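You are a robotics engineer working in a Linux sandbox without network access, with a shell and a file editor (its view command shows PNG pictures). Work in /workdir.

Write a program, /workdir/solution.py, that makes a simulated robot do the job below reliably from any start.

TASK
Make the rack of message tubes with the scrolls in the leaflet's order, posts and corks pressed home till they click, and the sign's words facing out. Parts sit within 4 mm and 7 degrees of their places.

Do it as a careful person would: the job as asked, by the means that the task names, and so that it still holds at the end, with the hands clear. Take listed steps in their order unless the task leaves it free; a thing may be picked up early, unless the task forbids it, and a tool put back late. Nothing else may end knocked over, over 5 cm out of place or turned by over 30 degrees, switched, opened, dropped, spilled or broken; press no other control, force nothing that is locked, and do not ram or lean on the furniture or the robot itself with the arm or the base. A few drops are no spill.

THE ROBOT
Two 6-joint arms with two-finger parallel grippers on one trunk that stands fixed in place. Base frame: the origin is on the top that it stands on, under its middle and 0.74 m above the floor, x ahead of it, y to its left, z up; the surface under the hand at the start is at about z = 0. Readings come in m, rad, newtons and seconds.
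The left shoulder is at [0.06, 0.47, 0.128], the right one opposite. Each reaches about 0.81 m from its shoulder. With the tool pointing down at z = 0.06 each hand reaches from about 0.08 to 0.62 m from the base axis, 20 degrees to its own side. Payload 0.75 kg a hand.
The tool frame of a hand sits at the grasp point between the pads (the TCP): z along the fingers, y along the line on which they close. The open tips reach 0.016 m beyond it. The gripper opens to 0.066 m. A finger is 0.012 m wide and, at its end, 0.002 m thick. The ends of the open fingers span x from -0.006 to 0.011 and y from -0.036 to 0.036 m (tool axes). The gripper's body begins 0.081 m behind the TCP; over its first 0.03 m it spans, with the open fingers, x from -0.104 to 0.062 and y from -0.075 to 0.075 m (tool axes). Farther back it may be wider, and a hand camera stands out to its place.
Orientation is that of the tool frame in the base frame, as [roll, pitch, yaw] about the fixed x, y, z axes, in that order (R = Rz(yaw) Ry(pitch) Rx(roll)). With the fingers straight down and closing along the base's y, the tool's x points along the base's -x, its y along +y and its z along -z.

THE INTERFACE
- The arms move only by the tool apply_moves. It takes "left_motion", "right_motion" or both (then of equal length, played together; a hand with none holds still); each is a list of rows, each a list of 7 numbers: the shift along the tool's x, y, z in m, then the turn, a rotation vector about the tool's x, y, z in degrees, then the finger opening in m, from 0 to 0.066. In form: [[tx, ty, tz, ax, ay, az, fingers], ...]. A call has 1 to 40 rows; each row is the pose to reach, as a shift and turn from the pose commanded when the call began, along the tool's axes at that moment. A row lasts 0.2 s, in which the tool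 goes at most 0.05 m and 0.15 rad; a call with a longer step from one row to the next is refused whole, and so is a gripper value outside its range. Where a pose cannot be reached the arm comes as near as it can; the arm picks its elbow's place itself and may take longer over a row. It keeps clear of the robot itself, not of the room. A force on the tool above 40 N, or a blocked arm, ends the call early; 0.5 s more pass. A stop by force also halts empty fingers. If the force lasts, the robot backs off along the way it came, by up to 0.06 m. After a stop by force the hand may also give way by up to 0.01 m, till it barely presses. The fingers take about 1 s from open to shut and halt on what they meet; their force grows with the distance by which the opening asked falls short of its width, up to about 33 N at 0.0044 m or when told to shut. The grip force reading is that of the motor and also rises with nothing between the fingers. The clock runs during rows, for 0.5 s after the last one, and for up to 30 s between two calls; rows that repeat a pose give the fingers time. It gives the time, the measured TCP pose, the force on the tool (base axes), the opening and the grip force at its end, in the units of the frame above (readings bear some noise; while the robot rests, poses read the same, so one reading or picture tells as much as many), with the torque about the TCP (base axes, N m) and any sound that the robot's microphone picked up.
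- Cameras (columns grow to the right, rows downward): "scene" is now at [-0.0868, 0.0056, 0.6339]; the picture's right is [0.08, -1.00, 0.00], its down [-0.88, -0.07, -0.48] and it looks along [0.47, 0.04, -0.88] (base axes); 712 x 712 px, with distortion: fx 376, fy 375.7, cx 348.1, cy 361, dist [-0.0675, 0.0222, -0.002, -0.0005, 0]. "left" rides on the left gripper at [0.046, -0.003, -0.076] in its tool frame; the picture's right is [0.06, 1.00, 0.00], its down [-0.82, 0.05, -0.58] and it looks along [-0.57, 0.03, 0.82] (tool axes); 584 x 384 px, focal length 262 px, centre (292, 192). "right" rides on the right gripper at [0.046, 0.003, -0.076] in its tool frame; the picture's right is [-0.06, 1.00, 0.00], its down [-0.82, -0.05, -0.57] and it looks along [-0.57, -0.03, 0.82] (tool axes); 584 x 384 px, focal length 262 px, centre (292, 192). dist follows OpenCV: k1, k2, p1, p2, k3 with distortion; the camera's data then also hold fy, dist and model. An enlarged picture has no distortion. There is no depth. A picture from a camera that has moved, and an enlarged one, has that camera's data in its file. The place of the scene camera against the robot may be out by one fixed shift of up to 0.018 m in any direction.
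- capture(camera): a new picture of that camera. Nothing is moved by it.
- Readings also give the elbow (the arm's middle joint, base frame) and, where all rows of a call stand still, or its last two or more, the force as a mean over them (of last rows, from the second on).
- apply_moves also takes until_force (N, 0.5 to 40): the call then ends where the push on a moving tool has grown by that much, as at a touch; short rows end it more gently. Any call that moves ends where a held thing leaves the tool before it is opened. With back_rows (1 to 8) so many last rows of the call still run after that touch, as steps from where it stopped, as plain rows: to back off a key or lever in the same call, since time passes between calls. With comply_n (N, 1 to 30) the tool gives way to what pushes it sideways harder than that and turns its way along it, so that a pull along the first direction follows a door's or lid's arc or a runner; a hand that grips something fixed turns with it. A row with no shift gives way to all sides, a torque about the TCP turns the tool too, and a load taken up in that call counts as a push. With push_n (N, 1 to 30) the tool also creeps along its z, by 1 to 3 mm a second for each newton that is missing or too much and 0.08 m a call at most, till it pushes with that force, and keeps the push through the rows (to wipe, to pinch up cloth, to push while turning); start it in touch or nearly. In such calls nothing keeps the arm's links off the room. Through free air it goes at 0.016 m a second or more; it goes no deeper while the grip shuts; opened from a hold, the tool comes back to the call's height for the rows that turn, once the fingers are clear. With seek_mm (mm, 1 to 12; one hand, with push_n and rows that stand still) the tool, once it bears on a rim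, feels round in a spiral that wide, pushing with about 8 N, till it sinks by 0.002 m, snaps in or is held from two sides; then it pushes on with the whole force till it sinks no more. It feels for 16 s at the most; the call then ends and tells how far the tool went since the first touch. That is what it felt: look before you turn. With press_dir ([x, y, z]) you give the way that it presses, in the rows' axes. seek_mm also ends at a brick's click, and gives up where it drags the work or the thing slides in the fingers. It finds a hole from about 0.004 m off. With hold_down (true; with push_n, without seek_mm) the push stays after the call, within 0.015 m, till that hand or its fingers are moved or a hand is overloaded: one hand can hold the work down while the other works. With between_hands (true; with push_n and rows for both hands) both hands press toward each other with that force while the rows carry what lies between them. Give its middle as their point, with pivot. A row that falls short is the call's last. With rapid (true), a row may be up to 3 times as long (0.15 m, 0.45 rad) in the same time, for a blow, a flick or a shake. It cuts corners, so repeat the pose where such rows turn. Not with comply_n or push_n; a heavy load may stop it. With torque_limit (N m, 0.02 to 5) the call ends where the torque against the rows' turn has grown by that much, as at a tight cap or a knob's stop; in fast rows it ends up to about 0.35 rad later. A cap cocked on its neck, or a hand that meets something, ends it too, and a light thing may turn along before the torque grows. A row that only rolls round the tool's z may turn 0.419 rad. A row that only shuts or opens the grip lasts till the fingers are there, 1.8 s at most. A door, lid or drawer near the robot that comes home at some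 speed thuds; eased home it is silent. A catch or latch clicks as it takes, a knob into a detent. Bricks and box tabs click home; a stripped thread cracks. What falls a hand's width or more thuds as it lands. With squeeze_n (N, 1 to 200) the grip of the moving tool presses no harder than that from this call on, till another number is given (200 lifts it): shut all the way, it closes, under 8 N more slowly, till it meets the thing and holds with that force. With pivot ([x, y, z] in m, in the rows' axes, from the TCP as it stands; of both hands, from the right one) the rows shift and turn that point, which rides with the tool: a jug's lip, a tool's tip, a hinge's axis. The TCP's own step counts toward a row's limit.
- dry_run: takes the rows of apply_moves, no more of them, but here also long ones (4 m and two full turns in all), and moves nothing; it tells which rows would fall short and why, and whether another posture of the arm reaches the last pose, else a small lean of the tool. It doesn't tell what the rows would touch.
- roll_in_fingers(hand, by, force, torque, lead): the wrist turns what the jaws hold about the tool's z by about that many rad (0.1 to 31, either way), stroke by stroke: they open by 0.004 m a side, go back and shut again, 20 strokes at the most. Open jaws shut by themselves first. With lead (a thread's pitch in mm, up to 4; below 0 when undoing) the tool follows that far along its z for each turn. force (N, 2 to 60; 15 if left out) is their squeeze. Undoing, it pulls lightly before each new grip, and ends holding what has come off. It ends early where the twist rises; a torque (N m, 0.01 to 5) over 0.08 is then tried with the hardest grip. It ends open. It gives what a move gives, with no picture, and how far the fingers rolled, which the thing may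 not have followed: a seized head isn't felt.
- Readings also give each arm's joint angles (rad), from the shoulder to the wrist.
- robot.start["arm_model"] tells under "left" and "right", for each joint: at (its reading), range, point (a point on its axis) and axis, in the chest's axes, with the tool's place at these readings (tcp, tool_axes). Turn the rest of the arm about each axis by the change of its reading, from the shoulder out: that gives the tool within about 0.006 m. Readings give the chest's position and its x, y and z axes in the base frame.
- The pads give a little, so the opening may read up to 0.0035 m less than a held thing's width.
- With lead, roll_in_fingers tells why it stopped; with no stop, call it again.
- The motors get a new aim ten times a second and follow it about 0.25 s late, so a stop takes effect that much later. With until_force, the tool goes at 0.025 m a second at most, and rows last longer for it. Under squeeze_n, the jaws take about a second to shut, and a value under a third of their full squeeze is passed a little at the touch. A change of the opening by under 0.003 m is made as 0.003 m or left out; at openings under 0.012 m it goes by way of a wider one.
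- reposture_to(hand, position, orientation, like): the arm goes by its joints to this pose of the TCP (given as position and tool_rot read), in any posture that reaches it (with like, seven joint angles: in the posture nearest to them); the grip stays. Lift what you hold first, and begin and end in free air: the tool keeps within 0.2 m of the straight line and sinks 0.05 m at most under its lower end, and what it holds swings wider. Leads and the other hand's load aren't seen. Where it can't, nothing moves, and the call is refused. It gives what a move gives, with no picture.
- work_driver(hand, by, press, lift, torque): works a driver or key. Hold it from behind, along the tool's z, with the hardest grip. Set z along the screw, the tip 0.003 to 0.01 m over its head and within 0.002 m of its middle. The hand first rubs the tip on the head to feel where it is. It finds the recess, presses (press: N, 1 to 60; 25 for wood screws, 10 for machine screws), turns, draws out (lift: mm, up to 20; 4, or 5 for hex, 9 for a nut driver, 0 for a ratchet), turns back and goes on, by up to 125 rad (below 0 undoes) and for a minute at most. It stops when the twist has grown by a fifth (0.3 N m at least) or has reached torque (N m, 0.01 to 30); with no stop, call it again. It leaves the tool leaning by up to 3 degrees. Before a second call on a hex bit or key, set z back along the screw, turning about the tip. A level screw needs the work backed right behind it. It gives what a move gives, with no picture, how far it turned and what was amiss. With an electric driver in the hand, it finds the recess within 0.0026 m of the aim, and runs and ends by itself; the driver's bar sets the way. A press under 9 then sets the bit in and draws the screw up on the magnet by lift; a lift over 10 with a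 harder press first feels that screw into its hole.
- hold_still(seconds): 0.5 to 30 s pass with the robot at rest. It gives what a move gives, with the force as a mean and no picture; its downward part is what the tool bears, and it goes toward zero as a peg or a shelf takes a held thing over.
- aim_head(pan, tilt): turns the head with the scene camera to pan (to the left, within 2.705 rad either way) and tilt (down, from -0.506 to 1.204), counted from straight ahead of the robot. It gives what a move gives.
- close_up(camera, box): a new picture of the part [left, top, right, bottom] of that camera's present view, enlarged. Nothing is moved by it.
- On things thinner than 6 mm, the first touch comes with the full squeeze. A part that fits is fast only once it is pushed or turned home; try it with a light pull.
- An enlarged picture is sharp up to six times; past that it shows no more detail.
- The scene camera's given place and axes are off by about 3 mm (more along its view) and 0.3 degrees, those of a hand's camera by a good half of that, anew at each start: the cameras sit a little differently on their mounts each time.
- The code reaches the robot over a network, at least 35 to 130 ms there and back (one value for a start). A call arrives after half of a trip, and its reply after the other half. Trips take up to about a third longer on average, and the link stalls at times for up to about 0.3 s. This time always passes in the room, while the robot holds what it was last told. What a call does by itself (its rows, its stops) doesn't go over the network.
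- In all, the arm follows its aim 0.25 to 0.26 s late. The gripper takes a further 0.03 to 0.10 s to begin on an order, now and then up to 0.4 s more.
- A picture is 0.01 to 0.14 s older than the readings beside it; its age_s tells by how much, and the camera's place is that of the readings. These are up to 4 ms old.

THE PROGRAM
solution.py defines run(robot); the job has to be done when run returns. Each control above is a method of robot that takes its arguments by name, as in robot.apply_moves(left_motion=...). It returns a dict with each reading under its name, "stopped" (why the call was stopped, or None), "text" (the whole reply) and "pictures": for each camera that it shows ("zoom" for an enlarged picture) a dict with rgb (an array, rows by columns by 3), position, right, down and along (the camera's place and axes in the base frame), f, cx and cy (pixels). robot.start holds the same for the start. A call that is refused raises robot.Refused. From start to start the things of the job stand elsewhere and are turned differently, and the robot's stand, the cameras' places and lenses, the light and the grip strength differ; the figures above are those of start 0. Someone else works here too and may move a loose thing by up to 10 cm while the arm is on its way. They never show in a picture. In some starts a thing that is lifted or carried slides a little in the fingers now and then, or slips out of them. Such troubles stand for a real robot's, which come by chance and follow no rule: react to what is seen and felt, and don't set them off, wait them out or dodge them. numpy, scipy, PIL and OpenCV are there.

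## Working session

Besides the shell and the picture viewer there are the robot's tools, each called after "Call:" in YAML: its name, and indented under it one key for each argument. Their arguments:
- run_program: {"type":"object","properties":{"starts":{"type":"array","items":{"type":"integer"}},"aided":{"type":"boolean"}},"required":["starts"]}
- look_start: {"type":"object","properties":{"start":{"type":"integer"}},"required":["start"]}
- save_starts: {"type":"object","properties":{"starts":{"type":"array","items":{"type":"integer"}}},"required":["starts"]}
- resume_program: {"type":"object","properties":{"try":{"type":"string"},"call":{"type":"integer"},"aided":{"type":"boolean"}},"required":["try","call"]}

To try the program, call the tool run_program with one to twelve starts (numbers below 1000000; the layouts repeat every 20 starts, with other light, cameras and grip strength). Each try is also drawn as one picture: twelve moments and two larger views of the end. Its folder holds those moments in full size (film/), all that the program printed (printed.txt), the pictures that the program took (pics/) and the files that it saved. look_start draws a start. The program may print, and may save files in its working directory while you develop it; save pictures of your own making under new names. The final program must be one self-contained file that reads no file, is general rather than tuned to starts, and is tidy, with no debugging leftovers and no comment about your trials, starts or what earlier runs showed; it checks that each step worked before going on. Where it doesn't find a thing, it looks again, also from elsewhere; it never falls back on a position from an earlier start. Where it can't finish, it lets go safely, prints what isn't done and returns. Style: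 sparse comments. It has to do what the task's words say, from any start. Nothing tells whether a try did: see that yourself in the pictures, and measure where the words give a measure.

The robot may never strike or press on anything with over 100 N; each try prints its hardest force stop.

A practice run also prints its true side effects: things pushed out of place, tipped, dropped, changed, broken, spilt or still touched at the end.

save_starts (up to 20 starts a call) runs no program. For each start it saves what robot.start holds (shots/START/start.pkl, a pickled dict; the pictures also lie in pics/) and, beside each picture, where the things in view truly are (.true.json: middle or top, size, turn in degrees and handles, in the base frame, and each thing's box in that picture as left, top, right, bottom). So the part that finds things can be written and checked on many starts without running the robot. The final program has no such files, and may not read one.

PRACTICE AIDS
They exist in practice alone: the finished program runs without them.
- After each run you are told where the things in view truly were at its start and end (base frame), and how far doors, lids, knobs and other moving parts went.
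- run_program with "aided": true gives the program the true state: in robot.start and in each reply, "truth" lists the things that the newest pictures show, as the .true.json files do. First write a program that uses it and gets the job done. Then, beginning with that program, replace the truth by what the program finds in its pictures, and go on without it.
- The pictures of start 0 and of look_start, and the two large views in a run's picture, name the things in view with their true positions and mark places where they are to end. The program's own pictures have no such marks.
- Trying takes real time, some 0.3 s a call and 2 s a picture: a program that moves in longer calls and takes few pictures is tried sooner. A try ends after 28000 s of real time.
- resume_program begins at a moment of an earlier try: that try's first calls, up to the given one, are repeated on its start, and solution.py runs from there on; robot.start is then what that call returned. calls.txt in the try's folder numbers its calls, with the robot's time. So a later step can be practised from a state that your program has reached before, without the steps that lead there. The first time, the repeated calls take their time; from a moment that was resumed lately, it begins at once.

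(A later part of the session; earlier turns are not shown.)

```bash
cd /workdir && cat src/h_hands.py src/i_job.py
```

```text
# ---------------------------------------------------------------- handling

SQUEEZE = {'post': 200, 'tube': 22, 'cork': 200, 'scroll': 10, 'plate': 200, 'sign': 22}


def lowest(thing, pose=None):
    return carry(thing.pose if pose is None else pose, thing.corners())[:, 2].min()


def rise(site, arm):
    """Lifts the hand straight up till it clears the parts."""
    hover = site.space(arm.held).hover(arm.pose, lowest(arm.held) if arm.held else 1.0)
    steps = lifted(arm.pose, np.linspace(0.01, hover[2, 3] - arm.pose[2, 3], 12))
    within = arm.joints_for(steps)[:, 2] > 0.4
    arm.line(steps[max(within.sum() - 1, 0)])


def come_over(site, arm, tool):
    low = lowest(arm.held, tool @ arm.held.seat) if arm.held else 1.0
    joints = arm.joints_for(site.space(arm.held).hover(tool, low))
    site.travel(arm, joints + lead(joints, -0.5 * SHOULDER))


def tool_for(site, arm, thing, pose, hold, care=1.0):
    cost, tools = site.space(thing).rate([arm], thing, pose, hold[None], care)
    if not np.isfinite(cost).all():
        raise Setback('no room for the %s hand with the %s' % (arm.side, thing.kind))
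    return tools[0, 0]


def alike(kind, pose, near):
    """Of the poses that look like this one, the one turned most like the near one."""
    R = near[:3, :3].T @ pose[:3, :3]
    spin = np.arctan2(R[0, 1] - R[1, 0], R[0, 0] + R[1, 1])
    return pose @ frame(R=turn(2, spin if kind in ROUND else np.pi * round(spin / np.pi)))


def see_hold(arm, views):
    """Measures how the thing sits in the fingers; it may have slid."""
    thing = arm.held
    views = [views[0].unmasked()] + views[1:]
    pads = arm.pose @ frame([PAD_X, 0, GRIP_POINT[thing.kind][1]])
    firm = refit(thing, views, [], prior_about(thing, pads, [0.001, 0.0015, 0.001], [0.01, 0.015, 0.01]), 0.004)
    seat = thing.seat
    slid = refit(thing, views, [], prior_about(thing, pads, [0.005, 0.001, 0.005], [0.015, 0.15, 0.015]), 0.012)
    if slid < firm + 0.06:
        thing.seat = seat


def see_thing(site, arm, thing):
    view = arm.look(site.things)
    if thing.bearer:
        prior = prior_about(thing, thing.pose, [0.002, 0.002, 0.001], [0.06, 0.06, 0.01])
    else:
        prior = rest_prior(thing)
    if refit(thing, [view], site.things, prior, 0.007) < 0.35:
        raise Setback('the %s is not where it was' % thing.kind)


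def pick(site, arm, thing, hold):
    about = np.array([PAD_X, 0, GRIP_POINT[thing.kind][1]])
    tool = tool_for(site, arm, thing, thing.pose, hold)
    top = carry(thing.pose, thing.corners())[:, 2].max()
    arm.opening = OPENING[thing.kind]
    come_over(site, arm, tool)
    arm.line(lifted(tool, top + 0.035 - tool[2, 3]))
    see_thing(site, arm, thing)
    tool = tool_for(site, arm, thing, thing.pose, hold)
    arm.line(lifted(tool, top + 0.024 - tool[2, 3]))
    arm.line(lifted(tool, 0.002), 0.008)
    if arm.sink(tool, about) > 0.003:
        raise Setback('the fingers met something above the %s' % thing.kind)
    arm.grip(0, squeeze_n=SQUEEZE[thing.kind])
    if not -0.0045 < arm.width - 2 * thing.radius < 0.002:
        raise Setback('the fingers missed the %s' % thing.kind)
    arm.held = thing
    thing.rest_on(arm, tool @ hold)
    grip = thing.seat @ frame([0, 0, GRIP_POINT[thing.kind][0]])
    pitch = Rotation.from_matrix(grip[:3, :3] @ hold[:3, :3].T).as_rotvec()[1]
    thing.seat = frame(grip[:3, 3] * [1, 0, 1], turn(1, pitch) @ hold[:3, :3]) @ frame([0, 0, -GRIP_POINT[thing.kind][0]])
    rise(site, arm)


def bring(site, arm, pose, gap, care=1.0, also=()):
    """Carries the held thing to the gap above the pose; gives two views of it there."""
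    thing = arm.held
    tool = tool_for(site, arm, thing, pose, thing.seat, care)
    if norm(arm.error(tool, thing.seat[:3, 3]) * [1, 1, 0, 0.05, 0.05, 0.05]) > 0.012:
        if lowest(thing) < site.space(thing).clear - 0.01:
            rise(site, arm)
        come_over(site, arm, tool)
    elif lowest(thing) < lowest(thing, pose) + gap - 0.008:
        arm.line(lifted(arm.pose, lowest(thing, pose) + gap - lowest(thing)))
    arm.line(lifted(tool, gap))
    views = [arm.look(site.things), site.watch(thing, *also)]
    see_hold(arm, views)
    return views


def holding(arm, pose):
    """The tool pose, near the present one, that has the held thing at the pose."""
    return alike(arm.held.kind, pose, arm.held.pose) @ inv(arm.held.seat)


def let_go(site, arm, bearer, pose):
    thing, arm.held = arm.held, None
    thing.rest_on(bearer, pose)
    arm.play([arm.joints + lead(arm.joints, 0.3 * SHOULDER)])
    arm.grip(OPENING[thing.kind])
    rise(site, arm)


def put_down(site, arm, pose):
    thing = arm.held
    bring(site, arm, pose, 0.022)
    tool, about = holding(arm, pose), thing.seat[:3, 3]
    arm.line(lifted(tool, 0.003), 0.008)
    arm.sink(lifted(tool, -0.004), about, 2.0)
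    let_go(site, arm, None, frame([*(thing.at()[:2] - pose[:2, 3]), 0]) @ pose)


def fetch(site, kind, hue, goal, care, regrip=False):
    """Gets such a part into a hand that can take it to the goal, putting it down on the way where needed."""
    things = [arm.held for arm in site.arms if arm.held] or site.loose(kind, hue)
    for _ in range(6):
        if not things:
            raise Setback('no %s is to be seen' % kind)
        _, thing, arm, hold, pose = plan(site, things, goal, care, regrip and things[0].bearer in site.arms)
        if thing is None:
            raise Setback('no %s can be gripped' % kind)
        if not arm.held:
            pick(site, arm, thing, hold)
        if pose is goal:
            return arm
        put_down(site, arm, pose)
        things = [thing]
    raise Setback("the %s couldn't be gripped as it is needed" % kind)


def shelve(site, thing):
    """Stands the thing at a free spot; tells whether there was a way."""
    for _ in range(4):
        _, found, arm, hold, pose = plan(site, [thing], None)
        if found is None:
            return False
        if not arm.held:
            pick(site, arm, thing, hold)
        put_down(site, arm, pose)
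        if thing.standing:
            return True
    return False


# ---------------------------------------------------------------- the steps

def see_rack(site, views):
    site.base.pose = levelled(site.base.pose, MAT_TOP)
    if refit(site.base, views, site.things, weights([0.003, 0.003, 0.0004], [0.002, 0.002, 0.015]), 0.005) < 0.3:
        raise Setback('the base is not where it was')


def see_tube(site, views, y):
    """The pose of the mouth of the tube in that pocket; tubes lean a little."""
    tube = site.mounted('tube', y)
    tube.pose = site.place('tube', y)
    pivot = tube.pose @ frame([0, 0, 0.027])
    refit(tube, views, site.things, prior_about(tube, pivot, [0.0008, 0.0008, 0.0006], [0.025, 0.025, 0.01]), 0.004)
    return tube.pose @ frame([0, 0, tube.length])


def offer(site, arm, pose, gap):
    """Holds the part over its place, and measures both it and the rack."""
    views = bring(site, arm, pose, gap, CARE[arm.held.kind], [site.base])
    see_rack(site, views)
    return views


def enter(arm, mouth, depth, spread, tries=6, run_up=1.0):
    """Pecks about the pose at which the held thing meets its opening, till it goes in by that depth."""
    foot = arm.held.seat
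    mouth = alike(arm.held.kind, mouth, arm.held.pose)
    bias = np.zeros(6)
    for k in range(tries):
        shift = spread * np.sqrt(k / tries) * np.r_[np.cos(2.4 * k), np.sin(2.4 * k), 0, 0, 0, 0]
        arm.peck(lifted(nudged(mouth, shift - bias), -0.003) @ inv(foot), run_up)
        short = arm.sink(lifted(mouth, -depth) @ inv(foot), foot[:3, 3], 3.0)
        if short < 0.0015:
            return True
        if short > depth + 0.005:
            raise Setback('something is in the way of the %s' % arm.held.kind)
        bias += (offset(arm.held.pose, mouth) - shift) * [1, 1, 0, 0, 0, 1] / (k + 2)
    return False


def press(arm, about, track, forces):
    """Pushes down ever harder till the part clicks."""
    for force in forces:
        try:
            arm.bear(force, about, track)
        except Setback:
            if arm.lost:
                raise
        if 'snap' in arm.heard:
            return True
    return False


def tamp(site, thing, forces):
    """Presses on the part's top with shut fingers; tells whether it clicked."""
    pokes = pokes_for(thing.kind)
    cost, tools = site.space(thing).rate(site.arms, thing, thing.pose, pokes, 8)
    if not np.isfinite(cost).any():
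        raise Setback('no room to press the %s' % thing.kind)
    a, h = np.unravel_index(cost.argmin(), cost.shape)
    arm, tool, tip = site.arms[a], tools[a, h], carry(pokes[h], thing.length * UP[None])[0]
    arm.opening = OPENING[thing.kind]
    come_over(site, arm, tool)
    arm.line(lifted(tool, 0.02))
    before = thing.at(z=thing.length)
    see_thing(site, arm, thing)
    tool = frame(thing.at(z=thing.length) - before) @ tool
    arm.grip(0.001)
    arm.peck(lifted(tool, 0.001))
    arm.sink(lifted(tool, -0.010), tip, 2.0)
    arm.heard = ''
    clicked = abs(arm.error(tool, tip)[2]) < 0.008 and press(arm, tip, arm.pose, forces)
    arm.play([arm.joints + lead(arm.joints, 0)])
    rise(site, arm)
    return clicked


def snap_in(site, arm, y, mouth, spread):
    """Sets a post or cork on its opening and presses it home; false where it didn't find the opening."""
    thing = arm.held
    arm.heard = ''
    if not enter(arm, mouth, 0.006, spread):
        return False
    clicked = press(arm, thing.seat[:3, 3], holding(arm, mouth), (4, 9, 14, 17) if thing.kind == 'post' else (4, 7))
    let_go(site, arm, site.base, site.place(thing.kind, y) if clicked else mouth @ frame([0, 0, -0.007]))
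    thing.home = clicked
    return True


def mount_post(site, arm, y):
    post = arm.held
    for spread in SPREADS:
        offer(site, arm, site.place('post', y), 0.028)
        if snap_in(site, arm, y, lifted(site.place('post', y), 0.010), spread):
            return site.base.riders.append(post)
    raise Setback("the post didn't go over its stud")


def mount_plate(site, arm, y):
    plate = arm.held
    for spread in SPREADS:
        offer(site, arm, site.place('plate'), 0.022)
        if enter(arm, lifted(site.place('plate'), 0.010), 0.009, spread, 10):
            site.base.riders.append(plate)
            return let_go(site, arm, site.base, site.place('plate'))
    raise Setback("the plate didn't go over the pins")


def mount_tube(site, arm, y):
    through = SEAT_HEIGHT['plate'] + 0.006 - TUBE_SEAT
    for spread in SPREADS:
        offer(site, arm, site.place('tube', y), through + 0.016)
        seat = site.place('tube', y)
        if enter(arm, lifted(seat, through), 0.006, 2 * spread):
            arm.line(holding(arm, lifted(seat, POCKET_DEPTH + 0.008)), 0.008)
            if enter(arm, lifted(seat, POCKET_DEPTH), POCKET_DEPTH - 0.001, 0.002, run_up=0):
                arm.sink(lifted(arm.pose, -0.006), np.zeros(3), 2.0)
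                return let_go(site, arm, site.base, seat)
    raise Setback("the tube didn't go into its pocket")


def mount_scroll(site, arm, y):
    for spread in SPREADS:
        mouth = see_tube(site, offer(site, arm, approach(site, 'scroll', y), SCROLL_DEPTH + 0.025), y)
        if enter(arm, mouth, 0.006, 3 * spread):
            deep = holding(arm, mouth @ frame([0, 0, -SCROLL_DEPTH]))
            arm.line(deep, 0.008)
            if abs(arm.error(deep, np.zeros(3))[2]) < 0.006:
                return let_go(site, arm, site.base, site.place('scroll', y))
    raise Setback("the scroll didn't go into its tube")


def mount_cork(site, arm, y):
    for spread in SPREADS:
        mouth = see_tube(site, offer(site, arm, site.place('cork', y), 0.035), y)
        if snap_in(site, arm, y, mouth, 1.5 * spread):
            return
    raise Setback("the cork didn't go into its tube")


def mount_sign(site, arm, y):
    """The hand fits beside the plate only if it leans, so the sign goes in aslant and is then righted."""
    sign = arm.held
    for spread in SPREADS:
        offer(site, arm, approach(site, 'sign', y), 0.018)
        if enter(arm, approach(site, 'sign', y), 0.004, spread, run_up=0.5):
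            arm.line(holding(arm, lifted(site.place('sign'), 0.001) @ frame(R=turn(1, -0.5 * SIGN_LEAN))), 0.002)
            arm.sink(lifted(arm.pose, -0.006), sign.seat[:3, 3], 3.0)
            return let_go(site, arm, site.base, site.place('sign'))
    raise Setback("the sign didn't go into its slot")


SPREADS = (0.0005, 0.001, 0.0015, 0.001)
SCROLL_DEPTH, SIGN_LEAN = 0.042, 9 * DEG
CARE = {'post': 5, 'plate': 3, 'tube': 2, 'scroll': 1, 'cork': 5, 'sign': 3}
MOUNT = {'post': mount_post, 'plate': mount_plate, 'tube': mount_tube, 'scroll': mount_scroll, 'cork': mount_cork,
         'sign': mount_sign}


def approach(site, kind, y):
    """The last pose in which such a part is held."""
    if kind == 'scroll':
        return lifted(site.place('tube', y), 0.085 - SCROLL_DEPTH)
    if kind == 'sign':
        return lifted(site.place('sign'), SLOT_DEPTH) @ frame(R=turn(1, -SIGN_LEAN))
    return site.place(kind, y)


def recover(site):
    for arm in site.arms:
        if arm.aim is not arm.rest:
            arm.play([arm.joints + lead(arm.joints, 0)] * 6)
            if arm.lost:
                arm.held.rest_on(None, arm.held.pose)
                arm.held = None
            if not arm.held and arm.opening < arm.width:
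                arm.grip(min(WIDE_OPEN, arm.width + 0.008))
            rise(site, arm)
            site.park(arm)
            arm.reset()
    site.panorama()
    site.survey()


def persist(site, action, *arguments):
    """Tries the action till it works, looking at everything anew after each setback."""
    for attempt in range(3):
        try:
            if attempt:
                recover(site)
            return action(site, *arguments)
        except Setback as why:
            print('setback:', why)
    raise Trouble('too many setbacks')


def install(site, kind, y, hue=None):
    if not site.mounted(kind, y):
        MOUNT[kind](site, fetch(site, kind, hue, approach(site, kind, y), CARE[kind]), y)
    part = site.mounted(kind, y)
    if kind in ('post', 'cork') and not part.home:
        if not tamp(site, part, (8, 13, 16, 19, 22, 26)):
            raise Setback("the %s didn't click home" % kind)
        part.pose = site.place(kind, y)
    part.home = True


def clear_behind(site):
    """Brings forward the parts that the finished rack would put out of reach."""
    for thing in site.loose('tube') + site.loose('cork'):
        others = site.loose('tube') + site.loose('cork')
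        if site.space(*others, ahead=True).rate(site.arms, thing, thing.pose, holds_for(thing.kind))[0].min() > 3:
            shelve(site, thing)


def steps(site):
    yield from ((install, 'post', y) for y in STUDS)
    yield clear_behind,
    yield install, 'plate', 0.0
    yield from ((install, 'tube', y) for y in POCKETS[::-1])
    yield from ((install, 'scroll', y, hue) for y, hue in zip(POCKETS, site.hues))
    yield from ((install, 'cork', y) for y in POCKETS)
    yield install, 'sign', 0.0


def run(robot):
    try:
        site = Site(robot)
        site.find_scrolls()
        site.survey()
        for step in steps(site):
            persist(site, *step)
        for arm in site.arms:
            site.park(arm)
    except Trouble as why:
        print('not done:', why)
```

```bash
cd /workdir && cat src/a_geometry.py src/d_find.py
```

```text
"""Builds the rack of message tubes that the leaflet shows.

All poses are in the frame of the cutting mat (origin on the table under its middle). The mat's
printed grid tells where each camera truly is, and the hand cameras so calibrate the arms.
"""
import copy

import cv2
import numpy as np
from numpy.linalg import inv, norm
from scipy.optimize import linear_sum_assignment
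from scipy.spatial.transform import Rotation

UP = np.array([0.0, 0.0, 1.0])
DEG = np.pi / 180


class Setback(Exception):
    """Something didn't go as planned; a new look and a new try may mend it."""


class Trouble(Exception):
    """The job can't go on."""


# ---------------------------------------------------------------- geometry

def unit(v):
    return v / (norm(v, axis=-1, keepdims=True) + 1e-12)


def turn(axis, angle):
    angle = np.asarray(angle, float)
    i, j = (axis + 1) % 3, (axis + 2) % 3
    R = np.zeros(angle.shape + (3, 3))
    R[..., axis, axis] = 1
    R[..., i, i] = R[..., j, j] = np.cos(angle)
    R[..., j, i], R[..., i, j] = np.sin(angle), -np.sin(angle)
    return R


def rot(vector):
    return Rotation.from_rotvec(np.array(vector, float)).as_matrix()


def frame(p=(0, 0, 0), R=np.eye(3)):
    p = np.asarray(p, float)
    T = np.zeros(np.broadcast_shapes(p.shape[:-1], R.shape[:-2]) + (4, 4))
    T[..., :3, :3], T[..., :3, 3], T[..., 3, 3] = R, p, 1
    return T


def nudged(T, x):
    return frame(T[..., :3, 3] + x[..., :3], rot(x[..., 3:6]) @ T[..., :3, :3])


def offset(A, B):
    """The nudge that takes pose B to pose A."""
    R = A[..., :3, :3] @ np.swapaxes(B[..., :3, :3], -1, -2)
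    return np.concatenate([A[..., :3, 3] - B[..., :3, 3], Rotation.from_matrix(R).as_rotvec()], -1)


def lifted(T, dz):
    return frame(np.multiply.outer(dz, UP)) @ T


def levelled(T, z):
    return frame([*T[:2, 3], z], turn(2, np.arctan2(T[1, 0], T[0, 0])))


def carry(T, points):
    return points @ np.swapaxes(T[..., :3, :3], -1, -2) + T[..., None, :3, 3]


def lattice(*axes):
    return np.stack(np.meshgrid(*axes, indexing='ij'), -1).reshape(-1, len(axes))


def segment(a, b, step):
    """Edges are rows of a point and a direction."""
    a, b = np.array(a, float), np.array(b, float)
    n = max(2, int(norm(b - a) / step))
    return np.c_[a + (b - a) * (np.arange(n)[:, None] + 0.5) / n, np.tile(unit(b - a), (n, 1))]


def rectangle(x, y, half_x, half_y, z, step):
    corners = [(x + i * half_x, y + j * half_y, z) for i, j in ((-1, 1), (-1, -1), (1, -1), (1, 1))]
    return np.vstack([segment(corners[k - 1], corners[k], step) for k in range(4)])


def circle(x, y, r, z, step):
    a = np.linspace(0, 2 * np.pi, max(8, int(2 * np.pi * r / step)), endpoint=False)
    return np.c_[x + r * np.cos(a), y + r * np.sin(a), z + 0 * a, -np.sin(a), np.cos(a), 0 * a]


def placed(T, edges):
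    return np.c_[carry(T, edges[:, :3]), edges[:, 3:] @ T[:3, :3].T]


def solve(residual, prior, scale, x=None, rounds=4):
    """Robust least squares with a prior about zero; gives the solution and the data's information."""
    x = np.zeros(len(prior)) if x is None else x
    for _ in range(rounds):
        r = residual(x)
        J = np.stack([(residual(x + e * 1e-5) - r) / 1e-5 for e in np.eye(len(x))], 1)
        w = 1 / (1 + (r / scale) ** 2) ** 2 / scale ** 2
        info = J.T @ (J * w[:, None])
        x = x - np.linalg.solve(info + prior, J.T @ (w * r) + prior @ x)
    return x, info


def weights(*sigmas):
    return np.diag(1 / np.hstack(sigmas) ** 2)


# ---------------------------------------------------------------- finding things

WHITE = ('tube', 'post')
PLATE_STAND, HOLE_FLOOR, LEAFLET_LEAN = 0.008, 0.003, 0.535
LEAST_SCORE, SURE_SCORE = 0.5, 1.05


def ramp(value, low, high):
    return np.clip((value - low) / (high - low), 0, 1)


def tones(view):
    """The picture's colours with the camera's cast taken out: the mat is near (-0.7, 0.3), the table (0.3, 0)."""
    if view.tones is None:
        c, g = (cv2.GaussianBlur(a, (0, 0), 1.2) for a in (view.warmth, view.green))
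        lit = (view.free > 0.5) & (view.grey > np.log(45)) & (view.image.max(2) < 248)
        mat = lit & (view.teal > 0.9)
        cold, teal = (np.median(a[mat]) if mat.sum() > 500 else usual for a, usual in ((c, -0.75), (g, 0.3)))
        wood = lit & (c > cold + 0.85)
        warm = np.median(c[wood]) if wood.sum() > 3000 else cold + 1.12
        view.tones = np.dstack([(c - warm) / (warm - cold) + 0.3, g - teal + 0.3]).astype('f4')
    return view.tones


def likeness(view, kind, hue=None):
    """How much each pixel has the colour of such a thing, from 0 to 1."""
    c, g = np.moveaxis(tones(view), 2, 0)
    glare = 0.14 * ramp(view.image[..., 0], 225, 252) + 0.04 * ramp(view.image[..., 1], 235, 252)
    if kind == 'tube':
        like = ramp(c, -0.58, -0.48) * ramp(c + glare, 0.25, 0.17) * ramp(g, 0.3, 0.22) * ramp(view.grey, 3.9, 4.3)
    elif kind == 'post':
        like = ramp(c, -0.3, -0.2) * ramp(c + glare, 0.23, 0.16) * ramp(view.grey, 4.2, 4.7)
    elif kind == 'cork':
        like = ramp(c, 0.33, 0.43) * ramp(g, 0.16, 0.08) * ramp(g, -0.25, -0.15)
    elif kind == 'sign':
        like = ramp(g, -0.15, -0.3) * ramp(c, -0.1, 0.05)
    elif kind == 'scroll':
        like = ramp(np.hypot(c - hue[0], g - hue[1]), 0.3, 0.15)
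    else:
        like = ramp(c, 0.0, 0.2) * ramp(g, -0.3, -0.15)
    return (like * view.free).astype('f4')


def resting(kind):
    """The ways in which a thing can rest, as turns and the height of its middle over the floor."""
    thing = Thing(kind, np.eye(4))
    half = thing.length / 2
    if kind in ROUND:
        ways = [(np.eye(3), half)] + [(turn(0, np.pi), half)] * (kind == 'cork')
        return ways + [(turn(2, a * DEG) @ turn(1, np.pi / 2), thing.radius) for a in range(0, 360, 15)]
    yaws = [turn(2, a * DEG) for a in range(-90, 90, 6)]
    return [(R, half + PLATE_STAND * (kind == 'plate')) for R in yaws]


def probes(view, thing, R, middles):
    """Pixels on and just beside a thing for each place of its middle."""
    if thing.kind not in ROUND:
        (hx, hy), h = thing.solids[0][0], thing.length / 2
        on = lattice([-0.8 * hx, 0.8 * hx], np.linspace(-0.92, 0.92, 7) * hy, [h] if hx > 0.01 else [0, 0.7 * h])
        off = np.vstack([lattice([hx + 0.005], np.linspace(-0.9, 0.9, 5) * hy, [h + 0.003]),
                         lattice([-hx - 0.005], np.linspace(-0.9, 0.9, 5) * hy, [-h - 0.005]),
                         lattice([-0.5 * hx, 0.5 * hx], [-hy - 0.009, hy + 0.009], [0])])
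        return (view.project(middles[:, None] + P @ R.T) for P in (on, off))
    rays = unit(middles - view.eye)[:, None]
    axis = R[:, 2]
    side = unit(np.cross(rays, axis + 1e-4))
    ahead = np.cross(side, rays)
    low, high = {'post': (-0.025, 0.015), 'cork': (-0.002, 0.0105)}.get(thing.kind, np.array([-0.5, 0.5]) * thing.length)
    spine = middles[:, None] + np.linspace(low, high, 6 if thing.kind != 'cork' else 2)[:, None] * axis
    cap = thing.radius * abs(rays @ axis)[..., None] * ahead
    ends = np.concatenate([spine[:, :1] - 0.6 * cap, spine[:, -1:] + 0.6 * cap], 1)
    on = [spine + k * thing.radius * side for k in (-0.65, 0, 0.65)] + [ends]
    off = [spine + k * (thing.radius + 0.004) * side for k in (-1, 1)]
    beyond = middles[:, None] + np.array([[-0.5], [0.5]]) * thing.length * axis + np.array([[-1], [1]]) * (cap + 0.004 * ahead)
    off += [beyond + k * thing.radius * side for k in (-0.4, 0.4)]
    return (view.project(np.concatenate(P, 1)) for P in (on, off))


def colour_score(views, thing, R, middles):
    """How much more of the thing's colour lies within its outline than around it."""
    total, weight = 0, 1e-6
    for view in views:
        like, clear = view.likeness[thing.kind, thing.hue]
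        on, off = probes(view, thing, R, middles)
        seen = view.sample(clear, on).mean(1)
        inside = view.sample(like, on).mean(1) / (seen + 1e-6)
        around = view.sample(like, off).mean(1) / np.maximum(view.sample(clear, off).mean(1), 0.5)
        w = seen ** 2 * (1 if view is views[0] else np.clip(0.2 / norm(middles - view.eye, axis=1), 0, 0.8) ** 2)
        total, weight = total + w * (inside - 0.7 * around), weight + w
    return total / np.maximum(weight, 0.3)


def map_likeness(view, kind, hue, known):
    """Keeps the likeness with the view, leaving out the known things that are of such a colour."""
    clear = view.free.copy()
    for thing in known:
        if thing.kind in ('leaflet', kind) or (thing.kind in WHITE) == (kind in WHITE):
            view.blot(clear, carry(thing.pose, thing.corners()))
    view.likeness[kind, hue] = likeness(view, kind, hue) * clear, clear


def guesses(views, kind, hue, area, count):
    """Groups of rival poses of rest, within the area (two corners), whose outline holds the thing's colour."""
    thing, view = Thing(kind, np.eye(4), hue), views[0]
    like = view.likeness[kind, hue][0]
    xy = lattice(*(np.arange(lo, hi, 0.003 if kind in ROUND else 0.004) for lo, hi in zip(*area)))
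    outside = (abs(xy) - MAT_HALF).max(1)
    size = int(2.2 * min(thing.radius, 0.007) * view.f / norm(np.r_[xy.mean(0), 0] - view.eye)) + 1
    near = cv2.blur(like, (size, size))
    found = []
    for R, height in resting(kind):
        middles = np.c_[xy, floor_at(xy) + height]
        upright = abs(R[2, 2]) > 0.5
        if kind in ROUND and upright:
            middles = middles[(outside < 0) | (outside > 0.6 * thing.radius)]
        spot = [0, 0, 0.012 - height] if kind == 'tube' and upright else R @ [0.8 * thing.radius * (kind == 'plate'), 0, 0]
        middles = middles[view.sample(near, view.project(middles + spot)) > 0.3]
        if len(middles):
            middles = middles[np.argsort(-colour_score(views[:1], thing, R, middles))[:count * (60 if upright else 12)]]
            found += [(score, R, m) for score, m in zip(colour_score(views, thing, R, middles), middles) if score > 0.2]
    if not found:
        return
    _, turns, middles = (np.array(a) for a in zip(*sorted(found, key=lambda f: -f[0])))
    axes = turns[:, :, 2 if kind in ROUND else 1]
    sight = unit(middles - view.eye)
    left = np.ones(len(middles), bool)
    while left.any():
        lead = left.argmax()
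        apart = np.cross(middles - middles[lead], sight[lead])
        lengthwise = unit(np.cross(axes[lead], sight[lead]))
        sideways = norm(apart - np.outer(apart @ lengthwise, lengthwise), axis=1)
        group = left & (sideways < 0.014) & (norm(apart, axis=1) < max(0.018, 0.45 * thing.length))
        left &= ~group
        poses = []
        while group.any() and len(poses) < {'cork': 7, 'tube': 4, 'post': 3, 'scroll': 3}.get(kind, 1):
            i = group.argmax()
            group &= (abs(axes @ axes[i]) < 0.85) | (norm((middles - middles[i]) * [1, 1, 4], axis=1) > 0.025)
            poses.append(frame(middles[i], turns[i]) @ frame([0, 0, -thing.length / 2]))
        flip = {'base': frame(R=turn(2, np.pi)), 'post': frame([0, 0, POST_BODY], turn(0, np.pi)),
                'cork': frame([0, 0, thing.length], turn(0, np.pi))}.get(kind)
        poses += [pose @ flip for pose in poses if flip is not None]
        yield [Thing(kind, pose, hue) for pose in poses]


def visible_edges(view, thing, others):
    edges = thing.contour(view.eye)
    world = placed(thing.pose, edges)
    keep = view.sees(world[:, :3]) & (world[:, 2] > floor_at(world) - 0.002)
    near = [t for t in others if t is not thing
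            and norm(np.cross(t.middle - view.eye, unit(thing.middle - view.eye))) < 0.2]
    return edges[keep & ~hidden_by(near, view.eye, world[:, :3])], len(edges)


def search_edges(thing, views, others, prior, reach):
    """The nudge that lays most of the thing's edges on steps in colour (cross-entropy search)."""
    tables = []
    for view in views:
        edges = placed(thing.pose, visible_edges(view, thing, others)[0])
        score, s, uv, n = view.profiles(edges, reach * view.f / norm(thing.middle - view.eye))
        slope = ((view.project(edges[:, None, :3] + 1e-4 * np.eye(3)) - uv[:, None]) * n[:, None]).sum(2) / 1e-4
        J = np.c_[slope, np.cross(edges[:, :3] - thing.middle, slope)] / (s[1] - s[0])
        tables.append((view, (score / (score + 0.12)).astype('f4'), J))
    random = np.random.default_rng(0)
    mean = np.zeros(6)
    spread = inv(prior + weights([0.6 * reach] * 3, [0.6 * reach / norm(thing.corners().std(0))] * 3))
    for _ in range(5):
        X = random.multivariate_normal(mean, spread, 500)
        X[0] = mean
        gain = -0.5 * ((X @ prior) * X).sum(1)
        for view, score, J in tables:
            if len(J):
                where = np.dstack(np.broadcast_arrays(X @ J.T + score.shape[1] // 2, np.arange(len(J))))
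                gain += 0.7 * view.sample(score, where).sum(1)
        best = X[np.argsort(-gain)[:12]]
        mean, spread = best[0], np.cov(best.T) + 0.05 * spread
    return mean


def fit(thing, views, others, prior, reach):
    """Moves the thing by up to the reach, till its edges lie on those in the pictures."""
    centre = frame([0, 0, thing.length / 2])
    start = thing.pose @ centre
    if thing.kind in ROUND:
        prior = prior + 1e6 * np.outer(*[np.r_[0, 0, 0, thing.pose[:3, 2]]] * 2)
    x = search_edges(thing, views, others, prior, reach)
    thing.pose = nudged(start, x) @ inv(centre)

    def misfit(x):
        pose = nudged(start, x)
        return np.concatenate([((v.project(carry(pose, P)) - q) * n).sum(1) for v, P, q, n in found])

    for reach in (0.0012, 0.0007):
        found = []
        for view in views:
            edges, _ = visible_edges(view, thing, others)
            pixels = max(1.5, reach * view.f / norm(thing.middle - view.eye))
            strength, q, n = view.find_edges(placed(thing.pose, edges), pixels)
            ok = strength > 0.04
            found.append((view, edges[ok, :3] - centre[:3, 3], q[ok], n[ok] / pixels * ramp(strength[ok, None], -0.1, 0.2)))
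        x, _ = solve(misfit, prior * 3, 0.45, x, 3)
        thing.pose = nudged(start, x) @ inv(centre)


def support(thing, views, others):
    """The share of the thing's edges that the pictures bear out."""
    total = count = 0
    for view in views:
        edges, whole = visible_edges(view, thing, others)
        edges = placed(thing.pose, edges)
        near = max(0.8, 0.0004 * view.f / norm(thing.middle - view.eye))
        strength, q, n = view.find_edges(edges, 2.5 * near)
        miss = ((view.project(edges[:, :3]) - q) * n).sum(1)
        total += (ramp(strength, 0.03, 0.15) * np.exp(-0.5 * (miss / near) ** 2)).sum()
        count += len(edges) + 0.1 * (whole - len(edges))
    return total / max(count, 1)


def refit(thing, views, others, prior, reach):
    fit(thing, views, others, prior, reach)
    return support(thing, views, others)


def prior_about(thing, pivot, shifts, turns):
    """How freely the thing may shift along, and turn about, the axes of the pivot frame."""
    A = np.kron(np.eye(2), pivot[:3, :3].T)
    A[:3, 3:] = pivot[:3, :3].T @ np.cross(np.eye(3), pivot[:3, 3] - thing.middle).T
    return A.T @ weights(shifts, turns) @ A


def rest_prior(thing):
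    """How freely a thing that rests on the table or the mat may differ from a guess."""
    to_rim = abs((abs(thing.middle[:2]) - MAT_HALF).max())
    lying = thing.kind in ROUND and abs(thing.pose[2, 2]) < 0.9
    if lying and to_rim < thing.length / 2 + 0.012:
        return weights([0.01, 0.01, 0.005], [0.2] * 3)
    rise = 0.004 if thing.kind == 'plate' else 0.0007
    return weights([0.01, 0.01, rise], [0.005, 0.005, 0.3])


def witnesses(thing, views):
    """The first view, and the two others that show the thing best."""
    corners = carry(thing.pose, thing.corners())
    worth = [view.sees(corners).mean() ** 3 / norm(thing.middle - view.eye) for view in views[1:]]
    return views[:1] + [views[1 + i] for i in np.argsort(worth)[::-1][:2] if worth[i] > 1]


def appraise(thing, views, known):
    """Fits a guess and tells how well it is borne out in edges and colour."""
    views = witnesses(thing, views)
    reach = 0.008 if thing.kind in ROUND else 0.014
    fit(thing, views[:1], known, rest_prior(thing), reach)
    if len(views) > 1:
        fit(thing, views, known, rest_prior(thing), 0.005)
    thing.colour = colour_score(views, thing, thing.pose[:3, :3], thing.middle[None])[0]
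    thing.edge = support(thing, views, known)
    afloat = thing.kind in ROUND and abs(carry(thing.pose, thing.corners())[:, 2].min() - floor_at(thing.middle)) > 0.006
    return thing.edge + 0.5 * thing.colour - 0.2 * (afloat and abs(thing.pose[2, 2]) > 0.9)


def overlap(view, a, b):
    """The share of the smaller outline that two things have in common."""
    hulls = [cv2.convexHull(view.project(carry(t.pose, t.corners())).astype('f4')) for t in (a, b)]
    return cv2.intersectConvexConvex(*hulls)[0] / min(cv2.contourArea(h) for h in hulls)


def clash(view, a, b):
    sunk = distances(b.footprints(), carry(a.pose, a.corners())).min() < -0.003
    if b.kind not in ROUND and a.kind in ROUND:
        return sunk and not a.standing or a.kind == 'cork' and overlap(view, a, b) > 0.8
    return sunk or overlap(view, a, b) > (0.75 if a.kind == b.kind else 0.9)


def find(views, kind, count, area, known, hue=None):
    """The best borne out things of a kind beside the known ones, so many at the most."""
    for view in views:
        map_likeness(view, kind, hue, known)
    found, spare = [], 2
    for group in guesses(views, kind, hue, area, count):
        group = [t for t in group if not any(overlap(views[0], t, other) > 0.8 for other in found)]
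        for thing in group:
            thing.score = appraise(thing, views, known)
        good = [t for t in group if t.score > LEAST_SCORE and not any(clash(views[0], t, other) for other in known)]
        ranked, found = sorted(found + good, key=lambda t: -t.score), []
        for thing in ranked:
            if not any(clash(views[0], thing, other) for other in found):
                found.append(thing)
        spare -= bool(group) and (len(found) >= count or not good)
        if spare < 0 or len(found) >= count and found[count - 1].score > SURE_SCORE:
            break
    return found[:count]


def find_leaflet(view):
    """The leaflet leans back behind the mat, and is the only thing there that is full of print."""
    (_, half), _, height = SOLIDS['leaflet'][0]
    ys, zs = np.arange(-0.7, 0.7, 0.002), np.arange(0.4 * height, height, 0.002)
    sheet = carry(frame([MAT_HALF[0] + 0.03, 0, 0], turn(1, LEAFLET_LEAN)), lattice([0], ys, zs))
    grey = view.sample(view.grey, view.project(sheet)).reshape(len(ys), len(zs))
    ink = ramp(cv2.morphologyEx(grey, cv2.MORPH_BLACKHAT, np.ones((7, 7))), 0.1, 0.3).mean(1)
    y = ys[np.convolve(ramp(ink, 0.02, 0.08), np.hanning(int(half / 0.001) + 20) ** 0.2, 'same').argmax()]
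    tries = [Thing('leaflet', frame([MAT_HALF[0] + dx, y + dy, 0], turn(1, LEAFLET_LEAN)))
             for dx, dy in lattice([0.025, 0.05], [-0.03, -0.01, 0.01])]
    scores = [refit(t, [view], [], weights([0.02, 0.02, 0.002], [0.003, 0.02, 0.03]), 0.02) for t in tries]
    return tries[np.argmax(scores)] if max(scores) > 0.3 else None


def mouth_evidence(tube, view):
    """Above zero where the tube's top seems the open end: seen from inside, a mouth lets more of the ground through."""
    far_top = (tube.middle - view.eye) @ tube.pose[:3, 2] > 0
    end, inward = tube.at(z=tube.length * far_top), tube.pose[:3, 2] * (-1 if far_top else 1)
    sight = unit(end - view.eye)
    facing, side = abs(sight @ inward), unit(np.cross(sight, inward))
    beside = (tube.radius * facing + 0.003) / np.sqrt(1.001 - facing ** 2)
    across = np.linspace(-0.006, 0.006, 5)
    patches = [end + lattice(across, [-0.004, 0, 0.004]) @ [side, np.cross(inward, side)],
               end + lattice(across, beside + np.array([0, 0.003, 0.006])) @ [side, inward],
               end + lattice([-0.016, 0.016], np.linspace(0, beside + 0.006, 5)) @ [side, inward]]
    if beside > 0.04 or 0.01 * facing * view.f < 3 * norm(end - view.eye) or not view.sees(np.vstack(patches)).all():
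        return 0.0
    mouth, body, ground = (view.sample(view.image, view.project(p)) @ (3 * np.eye(3) - 2 / 3) for p in patches)
    contrast = np.median(ground, 0) - np.median(body, 0)
    if norm(ground.std(0)) > 0.5 * norm(contrast):
        return 0.0
    through = (np.median(mouth, 0) - np.median(body, 0)) @ contrast / (contrast @ contrast)
    return np.clip((through - 0.13) / 0.12, -1, 1) * (1 if far_top else -1)
```

```bash
cd /workdir && cat src/c_view.py; cat dev/devtail.py; cat dev/lib.py; cat build.py
```

```text
# ---------------------------------------------------------------- pictures

def stated_pose(picture):
    u, _, v = np.linalg.svd(np.c_[picture['right'], picture['down'], picture['along']])
    return frame(picture['position'], u @ v)


def stitch(pictures, f):
    """Joins enlarged pictures of one camera into one."""
    centres = np.array([[p['cx'], p['cy']] for p in pictures])
    sizes = np.array([p['rgb'].shape[1::-1] for p in pictures])
    scales = np.array([[f / p['f']] for p in pictures])
    lo, hi = (-centres * scales).min(0), ((sizes - centres) * scales).max(0)
    total = 0
    for p, centre, size, k in zip(pictures, centres, sizes, scales[:, 0]):
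        ramps = [np.minimum(np.arange(n), np.arange(n)[::-1]) for n in size[::-1]]
        w = np.minimum.outer(*ramps).astype('f4')[..., None]
        M = np.c_[np.eye(2) * k, -lo - 0.5 - k * (centre - 0.5)]
        total = total + cv2.warpAffine(np.dstack([p['rgb'] * w, w]), M, tuple((hi - lo).astype(int)))
    rgb = (total[..., :3] / (total[..., 3:] + 1e-3) + 0.5).astype('u1')
    return dict(pictures[0], f=f, cx=-lo[0], cy=-lo[1], rgb=rgb)


def summit(score, weight):
    """Sub-sample offset from the middle, and height, of the best peak of each row."""
    inner = score[:, 1:-1]
    peaks = (inner >= score[:, :-2]) & (inner >= score[:, 2:])
    i = np.argmax(inner * peaks * weight[1:-1], 1) + 1
    a, b, c = (score[np.arange(len(score)), i + k] for k in (-1, 0, 1))
    shift = np.clip(0.5 * (a - c) / np.minimum(a - 2 * b + c, -1e-9), -0.5, 0.5)
    return i + shift - score.shape[1] // 2, b * (b >= a) * (b >= c)


class View:
    def __init__(self, picture, pose):
        self.pose, self.f, self.rgb = pose, picture['f'], picture['rgb']
        self.centre = np.array([picture['cx'], picture['cy']]) - 0.5
        self.size = np.array(self.rgb.shape[1::-1])
        self.image = cv2.GaussianBlur(self.rgb.astype('f4'), (0, 0), 0.7)
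        log = np.log(self.image + 8)
        self.grey = log.mean(2)
        self.warmth = log[..., 0] - log[..., 2]
        self.green = log[..., 1] - (log[..., 0] + log[..., 2]) / 2
        self.teal = np.clip((log[..., 1:].mean(2) - log[..., 0] - 0.15) / 0.2, 0, 1)
        self.free = cv2.erode((self.rgb.max(2) > 0).astype('f4'), np.ones((3, 3)))
        self.tones, self.likeness = None, {}

    @property
    def eye(self):
        return self.pose[:3, 3]

    def project(self, points, pose=None):
        pose = self.pose if pose is None else pose
        d = (points - pose[:3, 3]) @ pose[:3, :3]
        return d[..., :2] / np.maximum(d[..., 2:], 1e-3) * self.f + self.centre

    def rays(self, uv):
        return np.concatenate([(uv - self.centre) / self.f, np.ones(uv.shape[:-1] + (1,))], -1) @ self.pose[:3, :3].T

    def on_level(self, uv, z):
        d = self.rays(uv)
        return self.eye + d * ((z - self.eye[2]) / np.minimum(d[..., 2:], -1e-3))

    def sample(self, image, uv):
        flat = np.clip(uv.reshape(-1, 2), -10, 1e4).astype('f4')
        padded = np.pad(flat, ((0, 1024 - len(flat) % 1024), (0, 0))).reshape(-1, 1024, 2)
        out = cv2.remap(image, padded, None, cv2.INTER_LINEAR, borderMode=cv2.BORDER_CONSTANT)
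        return out.reshape((-1,) + image.shape[2:])[:len(flat)].reshape(uv.shape[:-1] + image.shape[2:])

    def blot(self, mask, points):
        """Clears the outline of the points in the mask."""
        points = points[(points - self.eye) @ self.pose[:3, 2] > 0.01]
        if len(points) > 2:
            cv2.fillConvexPoly(mask, cv2.convexHull(self.project(points).astype('i4')), 0)

    def unmasked(self):
        view = copy.copy(self)
        view.free = np.pad(np.ones_like(self.free)[1:-1, 1:-1], 1)
        return view

    def sees(self, points):
        return self.sample(self.free, self.project(points)) > 0.9

    def across(self, edges):
        """Each edge's pixel, its tangent and normal there, and the pixels to a millimetre along it."""
        uv = self.project(edges[:, :3])
        t = self.project(edges[:, :3] + edges[:, 3:] * 1e-3) - uv
        return uv, unit(t), unit(t)[:, ::-1] * [1, -1], norm(t, axis=1)

    def profiles(self, edges, reach, colour=None):
        """The steps in colour along a line across each edge; also the lines' offsets, middles and normals."""
        uv, t, n, _ = self.across(edges)
        step = max(1, reach / 20)
        s = np.arange(-int(reach / step) - 2, int(reach / step) + 3) * step
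        line = uv[:, None] + s[:, None] * n[:, None]
        p = sum(self.sample(self.image, line + k * t[:, None]) for k in (-1.5, 0, 1.5)) / 3
        d = (p[:, 2:] - p[:, :-2]) / (p.mean((1, 2), keepdims=True) + 10)
        if colour is None:
            grey = d.mean(2, keepdims=True)
            score = np.hypot(1.4 * grey[..., 0], 2.5 * norm(d - grey, axis=2))
        else:
            score = d @ colour
        free = self.sample(self.free, line) > 0.9
        return score * (free[:, 2:] & free[:, :-2]), s[1:-1], uv, n

    def find_edges(self, edges, reach, colour=None):
        """The strength, pixel and normal of the best step in colour near each edge."""
        score, s, uv, n = self.profiles(edges, reach, colour)
        shift, strength = summit(score, np.exp(-0.5 * (s / reach) ** 2))
        return strength, uv + n * (shift * (s[1] - s[0]))[:, None], n

    def find_grid(self, reach):
        """Points of the mat's lines, their pixels, and normals scaled to millimetres."""
        uv, t, n, along = self.across(GRID)
        wide = abs(((self.project(GRID[:, :3] + GRID[:, [4, 3, 5]] * 1e-3) - uv) * n).sum(1))
        clean = cv2.erode(self.teal * self.free, np.ones((5, 5)))
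        keep = (self.sample(clean, uv) > 0.9) & (wide > 0.55) & (wide < 8)
        P, uv, t, n, along, wide = (a[keep] for a in (GRID[:, :3], uv, t, n, along, wide))
        s = np.arange(-15, 16) * 0.4
        line = uv[:, None] + s[:, None] * (n * wide[:, None])[:, None]
        p = sum(self.sample(self.grey, line + k * (t * along[:, None])[:, None]) for k in np.linspace(-3, 3, 5)) / 5
        p = (p[:, 2:] + p[:, 1:-1] + p[:, :-2]) / 3
        ridge = p[:, 4:-4] - np.maximum(p[:, 8:], p[:, :-8]) / 2 - (p[:, 8:] + p[:, :-8]) / 4
        shift, height = summit(ridge, np.exp(-0.5 * (s[5:-5] / reach) ** 2))
        ok = height > 0.004
        return P[ok], (uv + n * (shift * 0.4 * wide)[:, None])[ok], (n / wide[:, None])[ok]

    def shows_mat(self, points, things):
        Q = self.eye + (points - self.eye) * (MAT_TOP - self.eye[2]) / (points[:, 2:] - self.eye[2])
        return (abs(Q[:, :2]) < MAT_HALF).all(1) & ~hidden_by(things, self.eye, Q, 0)

    def mat_border(self, things):
        """The edges of the mat's visible part, all with the mat on the same hand."""
        edges = [rectangle(0, 0, *MAT_HALF, MAT_TOP, 0.006)]
        edges += [placed(t.pose, rectangle(0, 0, *t.solids[0][0], z, 0.004))
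                  for t in things if t.kind not in ROUND for z in (0, t.length)]
        edges = np.vstack(edges)
        aside = unit(np.cross(edges[:, 3:], self.eye - edges[:, :3])) * 0.0005
        a, b = (self.shows_mat(edges[:, :3] + k * aside, things) for k in (1, -1))
        edges[a, 3:] *= -1
        return edges[a != b]

    def match_mat(self, covariance, things):
        """Moves the camera till the mat's colour lies where it should (cross-entropy search)."""
        uv = lattice(np.arange(4, self.size[0], 10), np.arange(4, self.size[1], 10))
        uv = uv[self.free[uv[:, 1], uv[:, 0]] > 0.5]
        label, rays = self.teal[uv[:, 1], uv[:, 0]] * 2 - 1, self.rays(uv)
        random = np.random.default_rng(0)
        mean, spread, prior = np.zeros(6), covariance, inv(covariance)

        def cells(xy):
            return xy[..., ::-1] / 0.004 + [300, 200]

        for _ in range(7):
            eye = self.eye + mean[:3]
            expected = np.zeros((400, 600), 'f4')
            patches = [(lattice([-1, 1], [-1, 1]) * MAT_HALF, 2)]
            for P in (carry(t.pose, t.corners()) for t in things):
                patches.append(((eye + (P - eye) * (MAT_TOP - eye[2]) / np.minimum(P[:, 2:] - eye[2], -0.02))[:, :2], 0))
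            for xy, value in patches:
                cv2.fillConvexPoly(expected, cv2.convexHull((cells(xy) * 8).astype('i4')), value, 8, 3)
            X = random.multivariate_normal(mean, spread, 300)
            X[0] = mean
            D, p = rays @ np.swapaxes(rot(X[:, 3:]), 1, 2), self.eye + X[:, :3]
            Q = p[:, None, :2] + D[..., :2] * ((MAT_TOP - p[:, 2:]) / np.minimum(D[..., 2], -1e-3))[..., None]
            agree = (self.sample(cv2.GaussianBlur(expected, (0, 0), 1), cells(Q)) * label).sum(1)
            best = X[np.argsort(0.5 * ((X @ prior) * X).sum(1) - agree / 4)[:25]]
            mean, spread = best.mean(0), 1.5 * np.cov(best.T) + 0.08 * spread
        self.pose = nudged(self.pose, mean)

    def locate(self, covariance, things, border_reaches=(8, 4, 3), search=False):
        """Finds the camera's pose from the mat; gives the fit's information, or None if it is poor."""
        start, prior = self.pose, inv(covariance)
        if search:
            self.match_mat(covariance, things)
        x = offset(self.pose, start)

        def misfit(x):
            return ((self.project(P, nudged(start, x)) - q) * n).sum(1)

        for reach in border_reaches:
            edges = self.mat_border(things)
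            strength, q, n = self.find_edges(edges, reach, np.array([-1, 0.5, 0.5]))
            P, q, n = (a[strength > 0.06] for a in (edges[:, :3], q, n))
            x, _ = solve(misfit, prior, reach / 2, x)
            self.pose = nudged(start, x)
        for reach in (2.5, 1.5, 1, 1):
            P, q, n = self.find_grid(reach)
            x, info = solve(misfit, prior, reach / 2, x)
            self.pose = nudged(start, x)
        if len(P) > 80 and np.mean(abs(misfit(x)) < 0.5) > 0.84:
            return info
        self.pose = start
        return None


def mat_grid():
    xs, ys = (np.arange(1 - n, n) * GRID_PITCH for n in np.round(MAT_HALF / GRID_PITCH))
    along_y = lattice(xs, ys[:-1] + GRID_PITCH / 2, [MAT_TOP], [0], [1], [0])
    along_x = lattice(xs[:-1] + GRID_PITCH / 2, ys, [MAT_TOP], [1], [0], [0])
    return np.vstack([along_y, along_x])


GRID = mat_grid()




import sys,os,time,pickle,traceback,functools; sys.path.insert(0,'/workdir/dev')
import logwrap
np.set_printoptions(precision=1,suppress=True,linewidth=200)
IMG={}; ROBOT=None; LOG=[]; SITE=None
def calls(): return len(ROBOT.log)-1 if isinstance(ROBOT,logwrap.Rec) else ROBOT.i
def note(*a):
    t='[%d] '%calls()+' '.join('%.3g'%x if isinstance(x,(float,np.floating)) else str(x) for x in a)
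    if isinstance(ROBOT,logwrap.Rec): open('notes.txt','a').write(t+'\n')
    else: LOG.append(t)
def picture(view,things,col=(255,0,0)):
    img=IMG.get(id(view.rgb),(0,None))[1]
    for t in things: img=logwrap.draw(view,placed(t.pose,visible_edges(view,t,SITE.things if SITE and t.bearer not in SITE.arms else [])[0]),col,img=img)
    if len(IMG)>6: IMG.pop(next(iter(IMG)))
    IMG[id(view.rgb)]=view.rgb,img; d='' if isinstance(ROBOT,logwrap.Rec) else '/workdir/v/'
    cv2.imwrite(d+'o%04d%s.jpg'%(calls(),'s'*(view.rgb.shape[1]!=584)),(view.rgb if img is None else img)[:,:,::-1],[1,92])
def wrap(robot):
    global ROBOT
    ROBOT=robot if isinstance(robot,logwrap.Replay) else logwrap.Rec(robot); return ROBOT
def hook(owner,name):
    def deco(f):
        old=owner[name] if isinstance(owner,dict) else getattr(owner,name)
        new=lambda *a,**k: f(old,*a,**k)
        if isinstance(owner,dict): owner[name]=new
        else: setattr(owner,name,new)
    return deco
G=globals()
@hook(G,'refit')
def _(old,thing,views,others,prior,reach):
    c=frame([0,0,thing.length/2]); b=thing.pose@c; r=old(thing,views,others,prior,reach)
    note('  fit',thing.kind,'r%d'%(reach*1e3),offset(thing.pose@c,b)*1e3,r,'' if getattr(views[0],'located',1) else 'unlocated')
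    for v in views:
        if reach<.01: picture(v,[thing],(255,255,0) if thing.bearer in SITE.arms else (255,0,0))
    return r
@hook(Arm,'peck')
def _(old,s,goal,*a):
    old(s,goal,*a); note('  peck',-s.error(goal,s.held.seat[:3,3] if s.held else np.zeros(3))*1e3,'push %.1f'%s.push,s.heard)
@hook(Arm,'sink')
def _(old,s,goal,about,*a):
    n=calls(); r=old(s,goal,about,*a); note('  sink',calls()-n,-s.error(goal,about)*1e3,'push %.1f'%s.push,s.heard); return r
@hook(Arm,'bear')
def _(old,s,f,about,*a):
    b=s.pose; old(s,f,about,*a); note('   bear',f,-s.error(a[0],about)*1e3,'F',ROBOT.log[-1][2][s.side+'_ft_force'] if isinstance(ROBOT,logwrap.Rec) else '',s.heard)
@hook(Arm,'grip')
def _(old,s,*a,**k):
    old(s,*a,**k); note('  grip',a[0]*1e3,s.width*1e3)
def tilt(T): return round(np.arccos(-T[2,2])/DEG)
@hook(G,'plan')
def _(old,site,things,goal,*a,**k):
    t=time.process_time(); r=old(site,things,goal,*a,**k)
    if r[1]: note('PLAN',r[1].kind,'cost',r[0],r[2].side,'from',r[1].middle*1e3,'up %.1f'%r[1].pose[2,2],'pitch',round(np.arctan2(-r[3][0,2],-r[3][2,2])/DEG),'goal' if r[4] is goal else (r[4][:3,3]*1e3,round(r[4][2,2])),'cpu %.1f'%(time.process_time()-t))
    else: note('PLAN none',things[0].kind)
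    return r
@hook(Site,'survey')
def _(old,s,*a):
    global SITE; SITE=s
    r=old(s,*a); note('SURVEY',' '.join('%s%s:%.2f'%(t.kind[0],(t.middle*1e3).round().astype(int),t.score) for t in s.things if t.kind in ROUND and not t.bearer and hasattr(t,'score'))); picture(s.scene,s.things); return r
@hook(Site,'in_order')
def _(old,s,h):
    r=old(s,h); note('ORDER',[[tuple(x) for x in h].index(x) for x in r],np.array(r).ravel()*100); return r
@hook(G,'recover')
def _(old,s):
    note('RECOVER'); return old(s)
@hook(Setback,'__init__')
def _(old,s,*a):
    old(s,*a); note('SETBACK',*a)
def dump(site,k):
    keep=site.robot,site.scene; site.robot=site.scene=None
    for a in site.arms: a.robot=None
    try: open('state%02d_%d.pkl'%(k,calls()),'wb').write(logwrap.dumps(site,G))
    finally:
        site.robot,site.scene=keep
        for a in site.arms: a.robot=keep[0]
STEP=[0]
@hook(G,'persist')
def _(old,site,action,*a):
    if isinstance(ROBOT,logwrap.Rec): dump(site,STEP[0]); ROBOT.save()
    note('STEP',STEP[0],*a[:2]); STEP[0]+=1
    return old(site,action,*a)
@hook(G,'run')
def _(old,robot):
    global SITE
    robot=wrap(robot)
    try:
        if os.path.exists('/workdir/dev/resume.txt') and robot.start['t']>1:
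            f=[l for l in open('/workdir/dev/resume.txt').read().split() if abs(pickle.load(open(os.path.dirname(l)+'/log.pkl','rb'))[int(l[:-4].split('_')[-1])][2]['t']-robot.start['t'])<.2][0]
            site=SITE=logwrap.loads(open(f,'rb').read(),G); site.robot=robot; STEP[0]=int(os.path.basename(f)[5:7])
            for a in site.arms: a.robot=robot
            for step in list(steps(site))[STEP[0]:]: persist(site,*step)
            for a in site.arms: site.park(a)
        else: old(robot)
    except Trouble as e: print('not done',e)
    finally: robot.save()
import sys,glob,pickle,time; sys.path.insert(0,'/workdir/dev')
exec(''.join(open(f).read() for f in sorted(glob.glob('/workdir/src/[a-y]_*.py'))))
import logwrap
np.set_printoptions(precision=1,suppress=True,linewidth=200)
def mk(v):
    rgb=cv2.imdecode(v[0],1); w=View(dict(rgb=rgb,f=v[2],cx=v[3][0]+.5,cy=v[3][1]+.5),v[1]); w.free=np.unpackbits(v[4])[:rgb.shape[0]*rgb.shape[1]].reshape(rgb.shape[:2]).astype('f4'); return w
def cases(p):
    for f in sorted(glob.glob('/workdir/runs/%s/cases.pkl'%p)):
        for c in pickle.load(open(f,'rb')): c['run']=f.split('/')[-2]; yield c
def crop(v,t,size=200,r=None,draw=False):
    u=v.project(t.middle); h=(r or .65*t.length+.008)*v.f/norm(t.middle-v.eye); k=size/2/h
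    M=np.array([[k,0,size/2-k*u[0]],[0,k,size/2-k*u[1]]]); im=cv2.warpAffine(v.rgb,M,(size,size),flags=cv2.INTER_CUBIC)
    if draw:
        for p in v.project(placed(t.pose,t.contour(v.eye))[:,:3]): cv2.circle(im,tuple(((M@[*p,1])*8).round().astype(int)),5,(255,0,0),-1,cv2.LINE_AA,3)
    return im
import sys,glob
tail=sys.argv[1:] 
files=sorted(glob.glob('/workdir/src/[a-y]_*.py'))+tail
open('/workdir/solution.py','w').write(''.join(open(f).read() for f in files).rstrip()+'\n')
```

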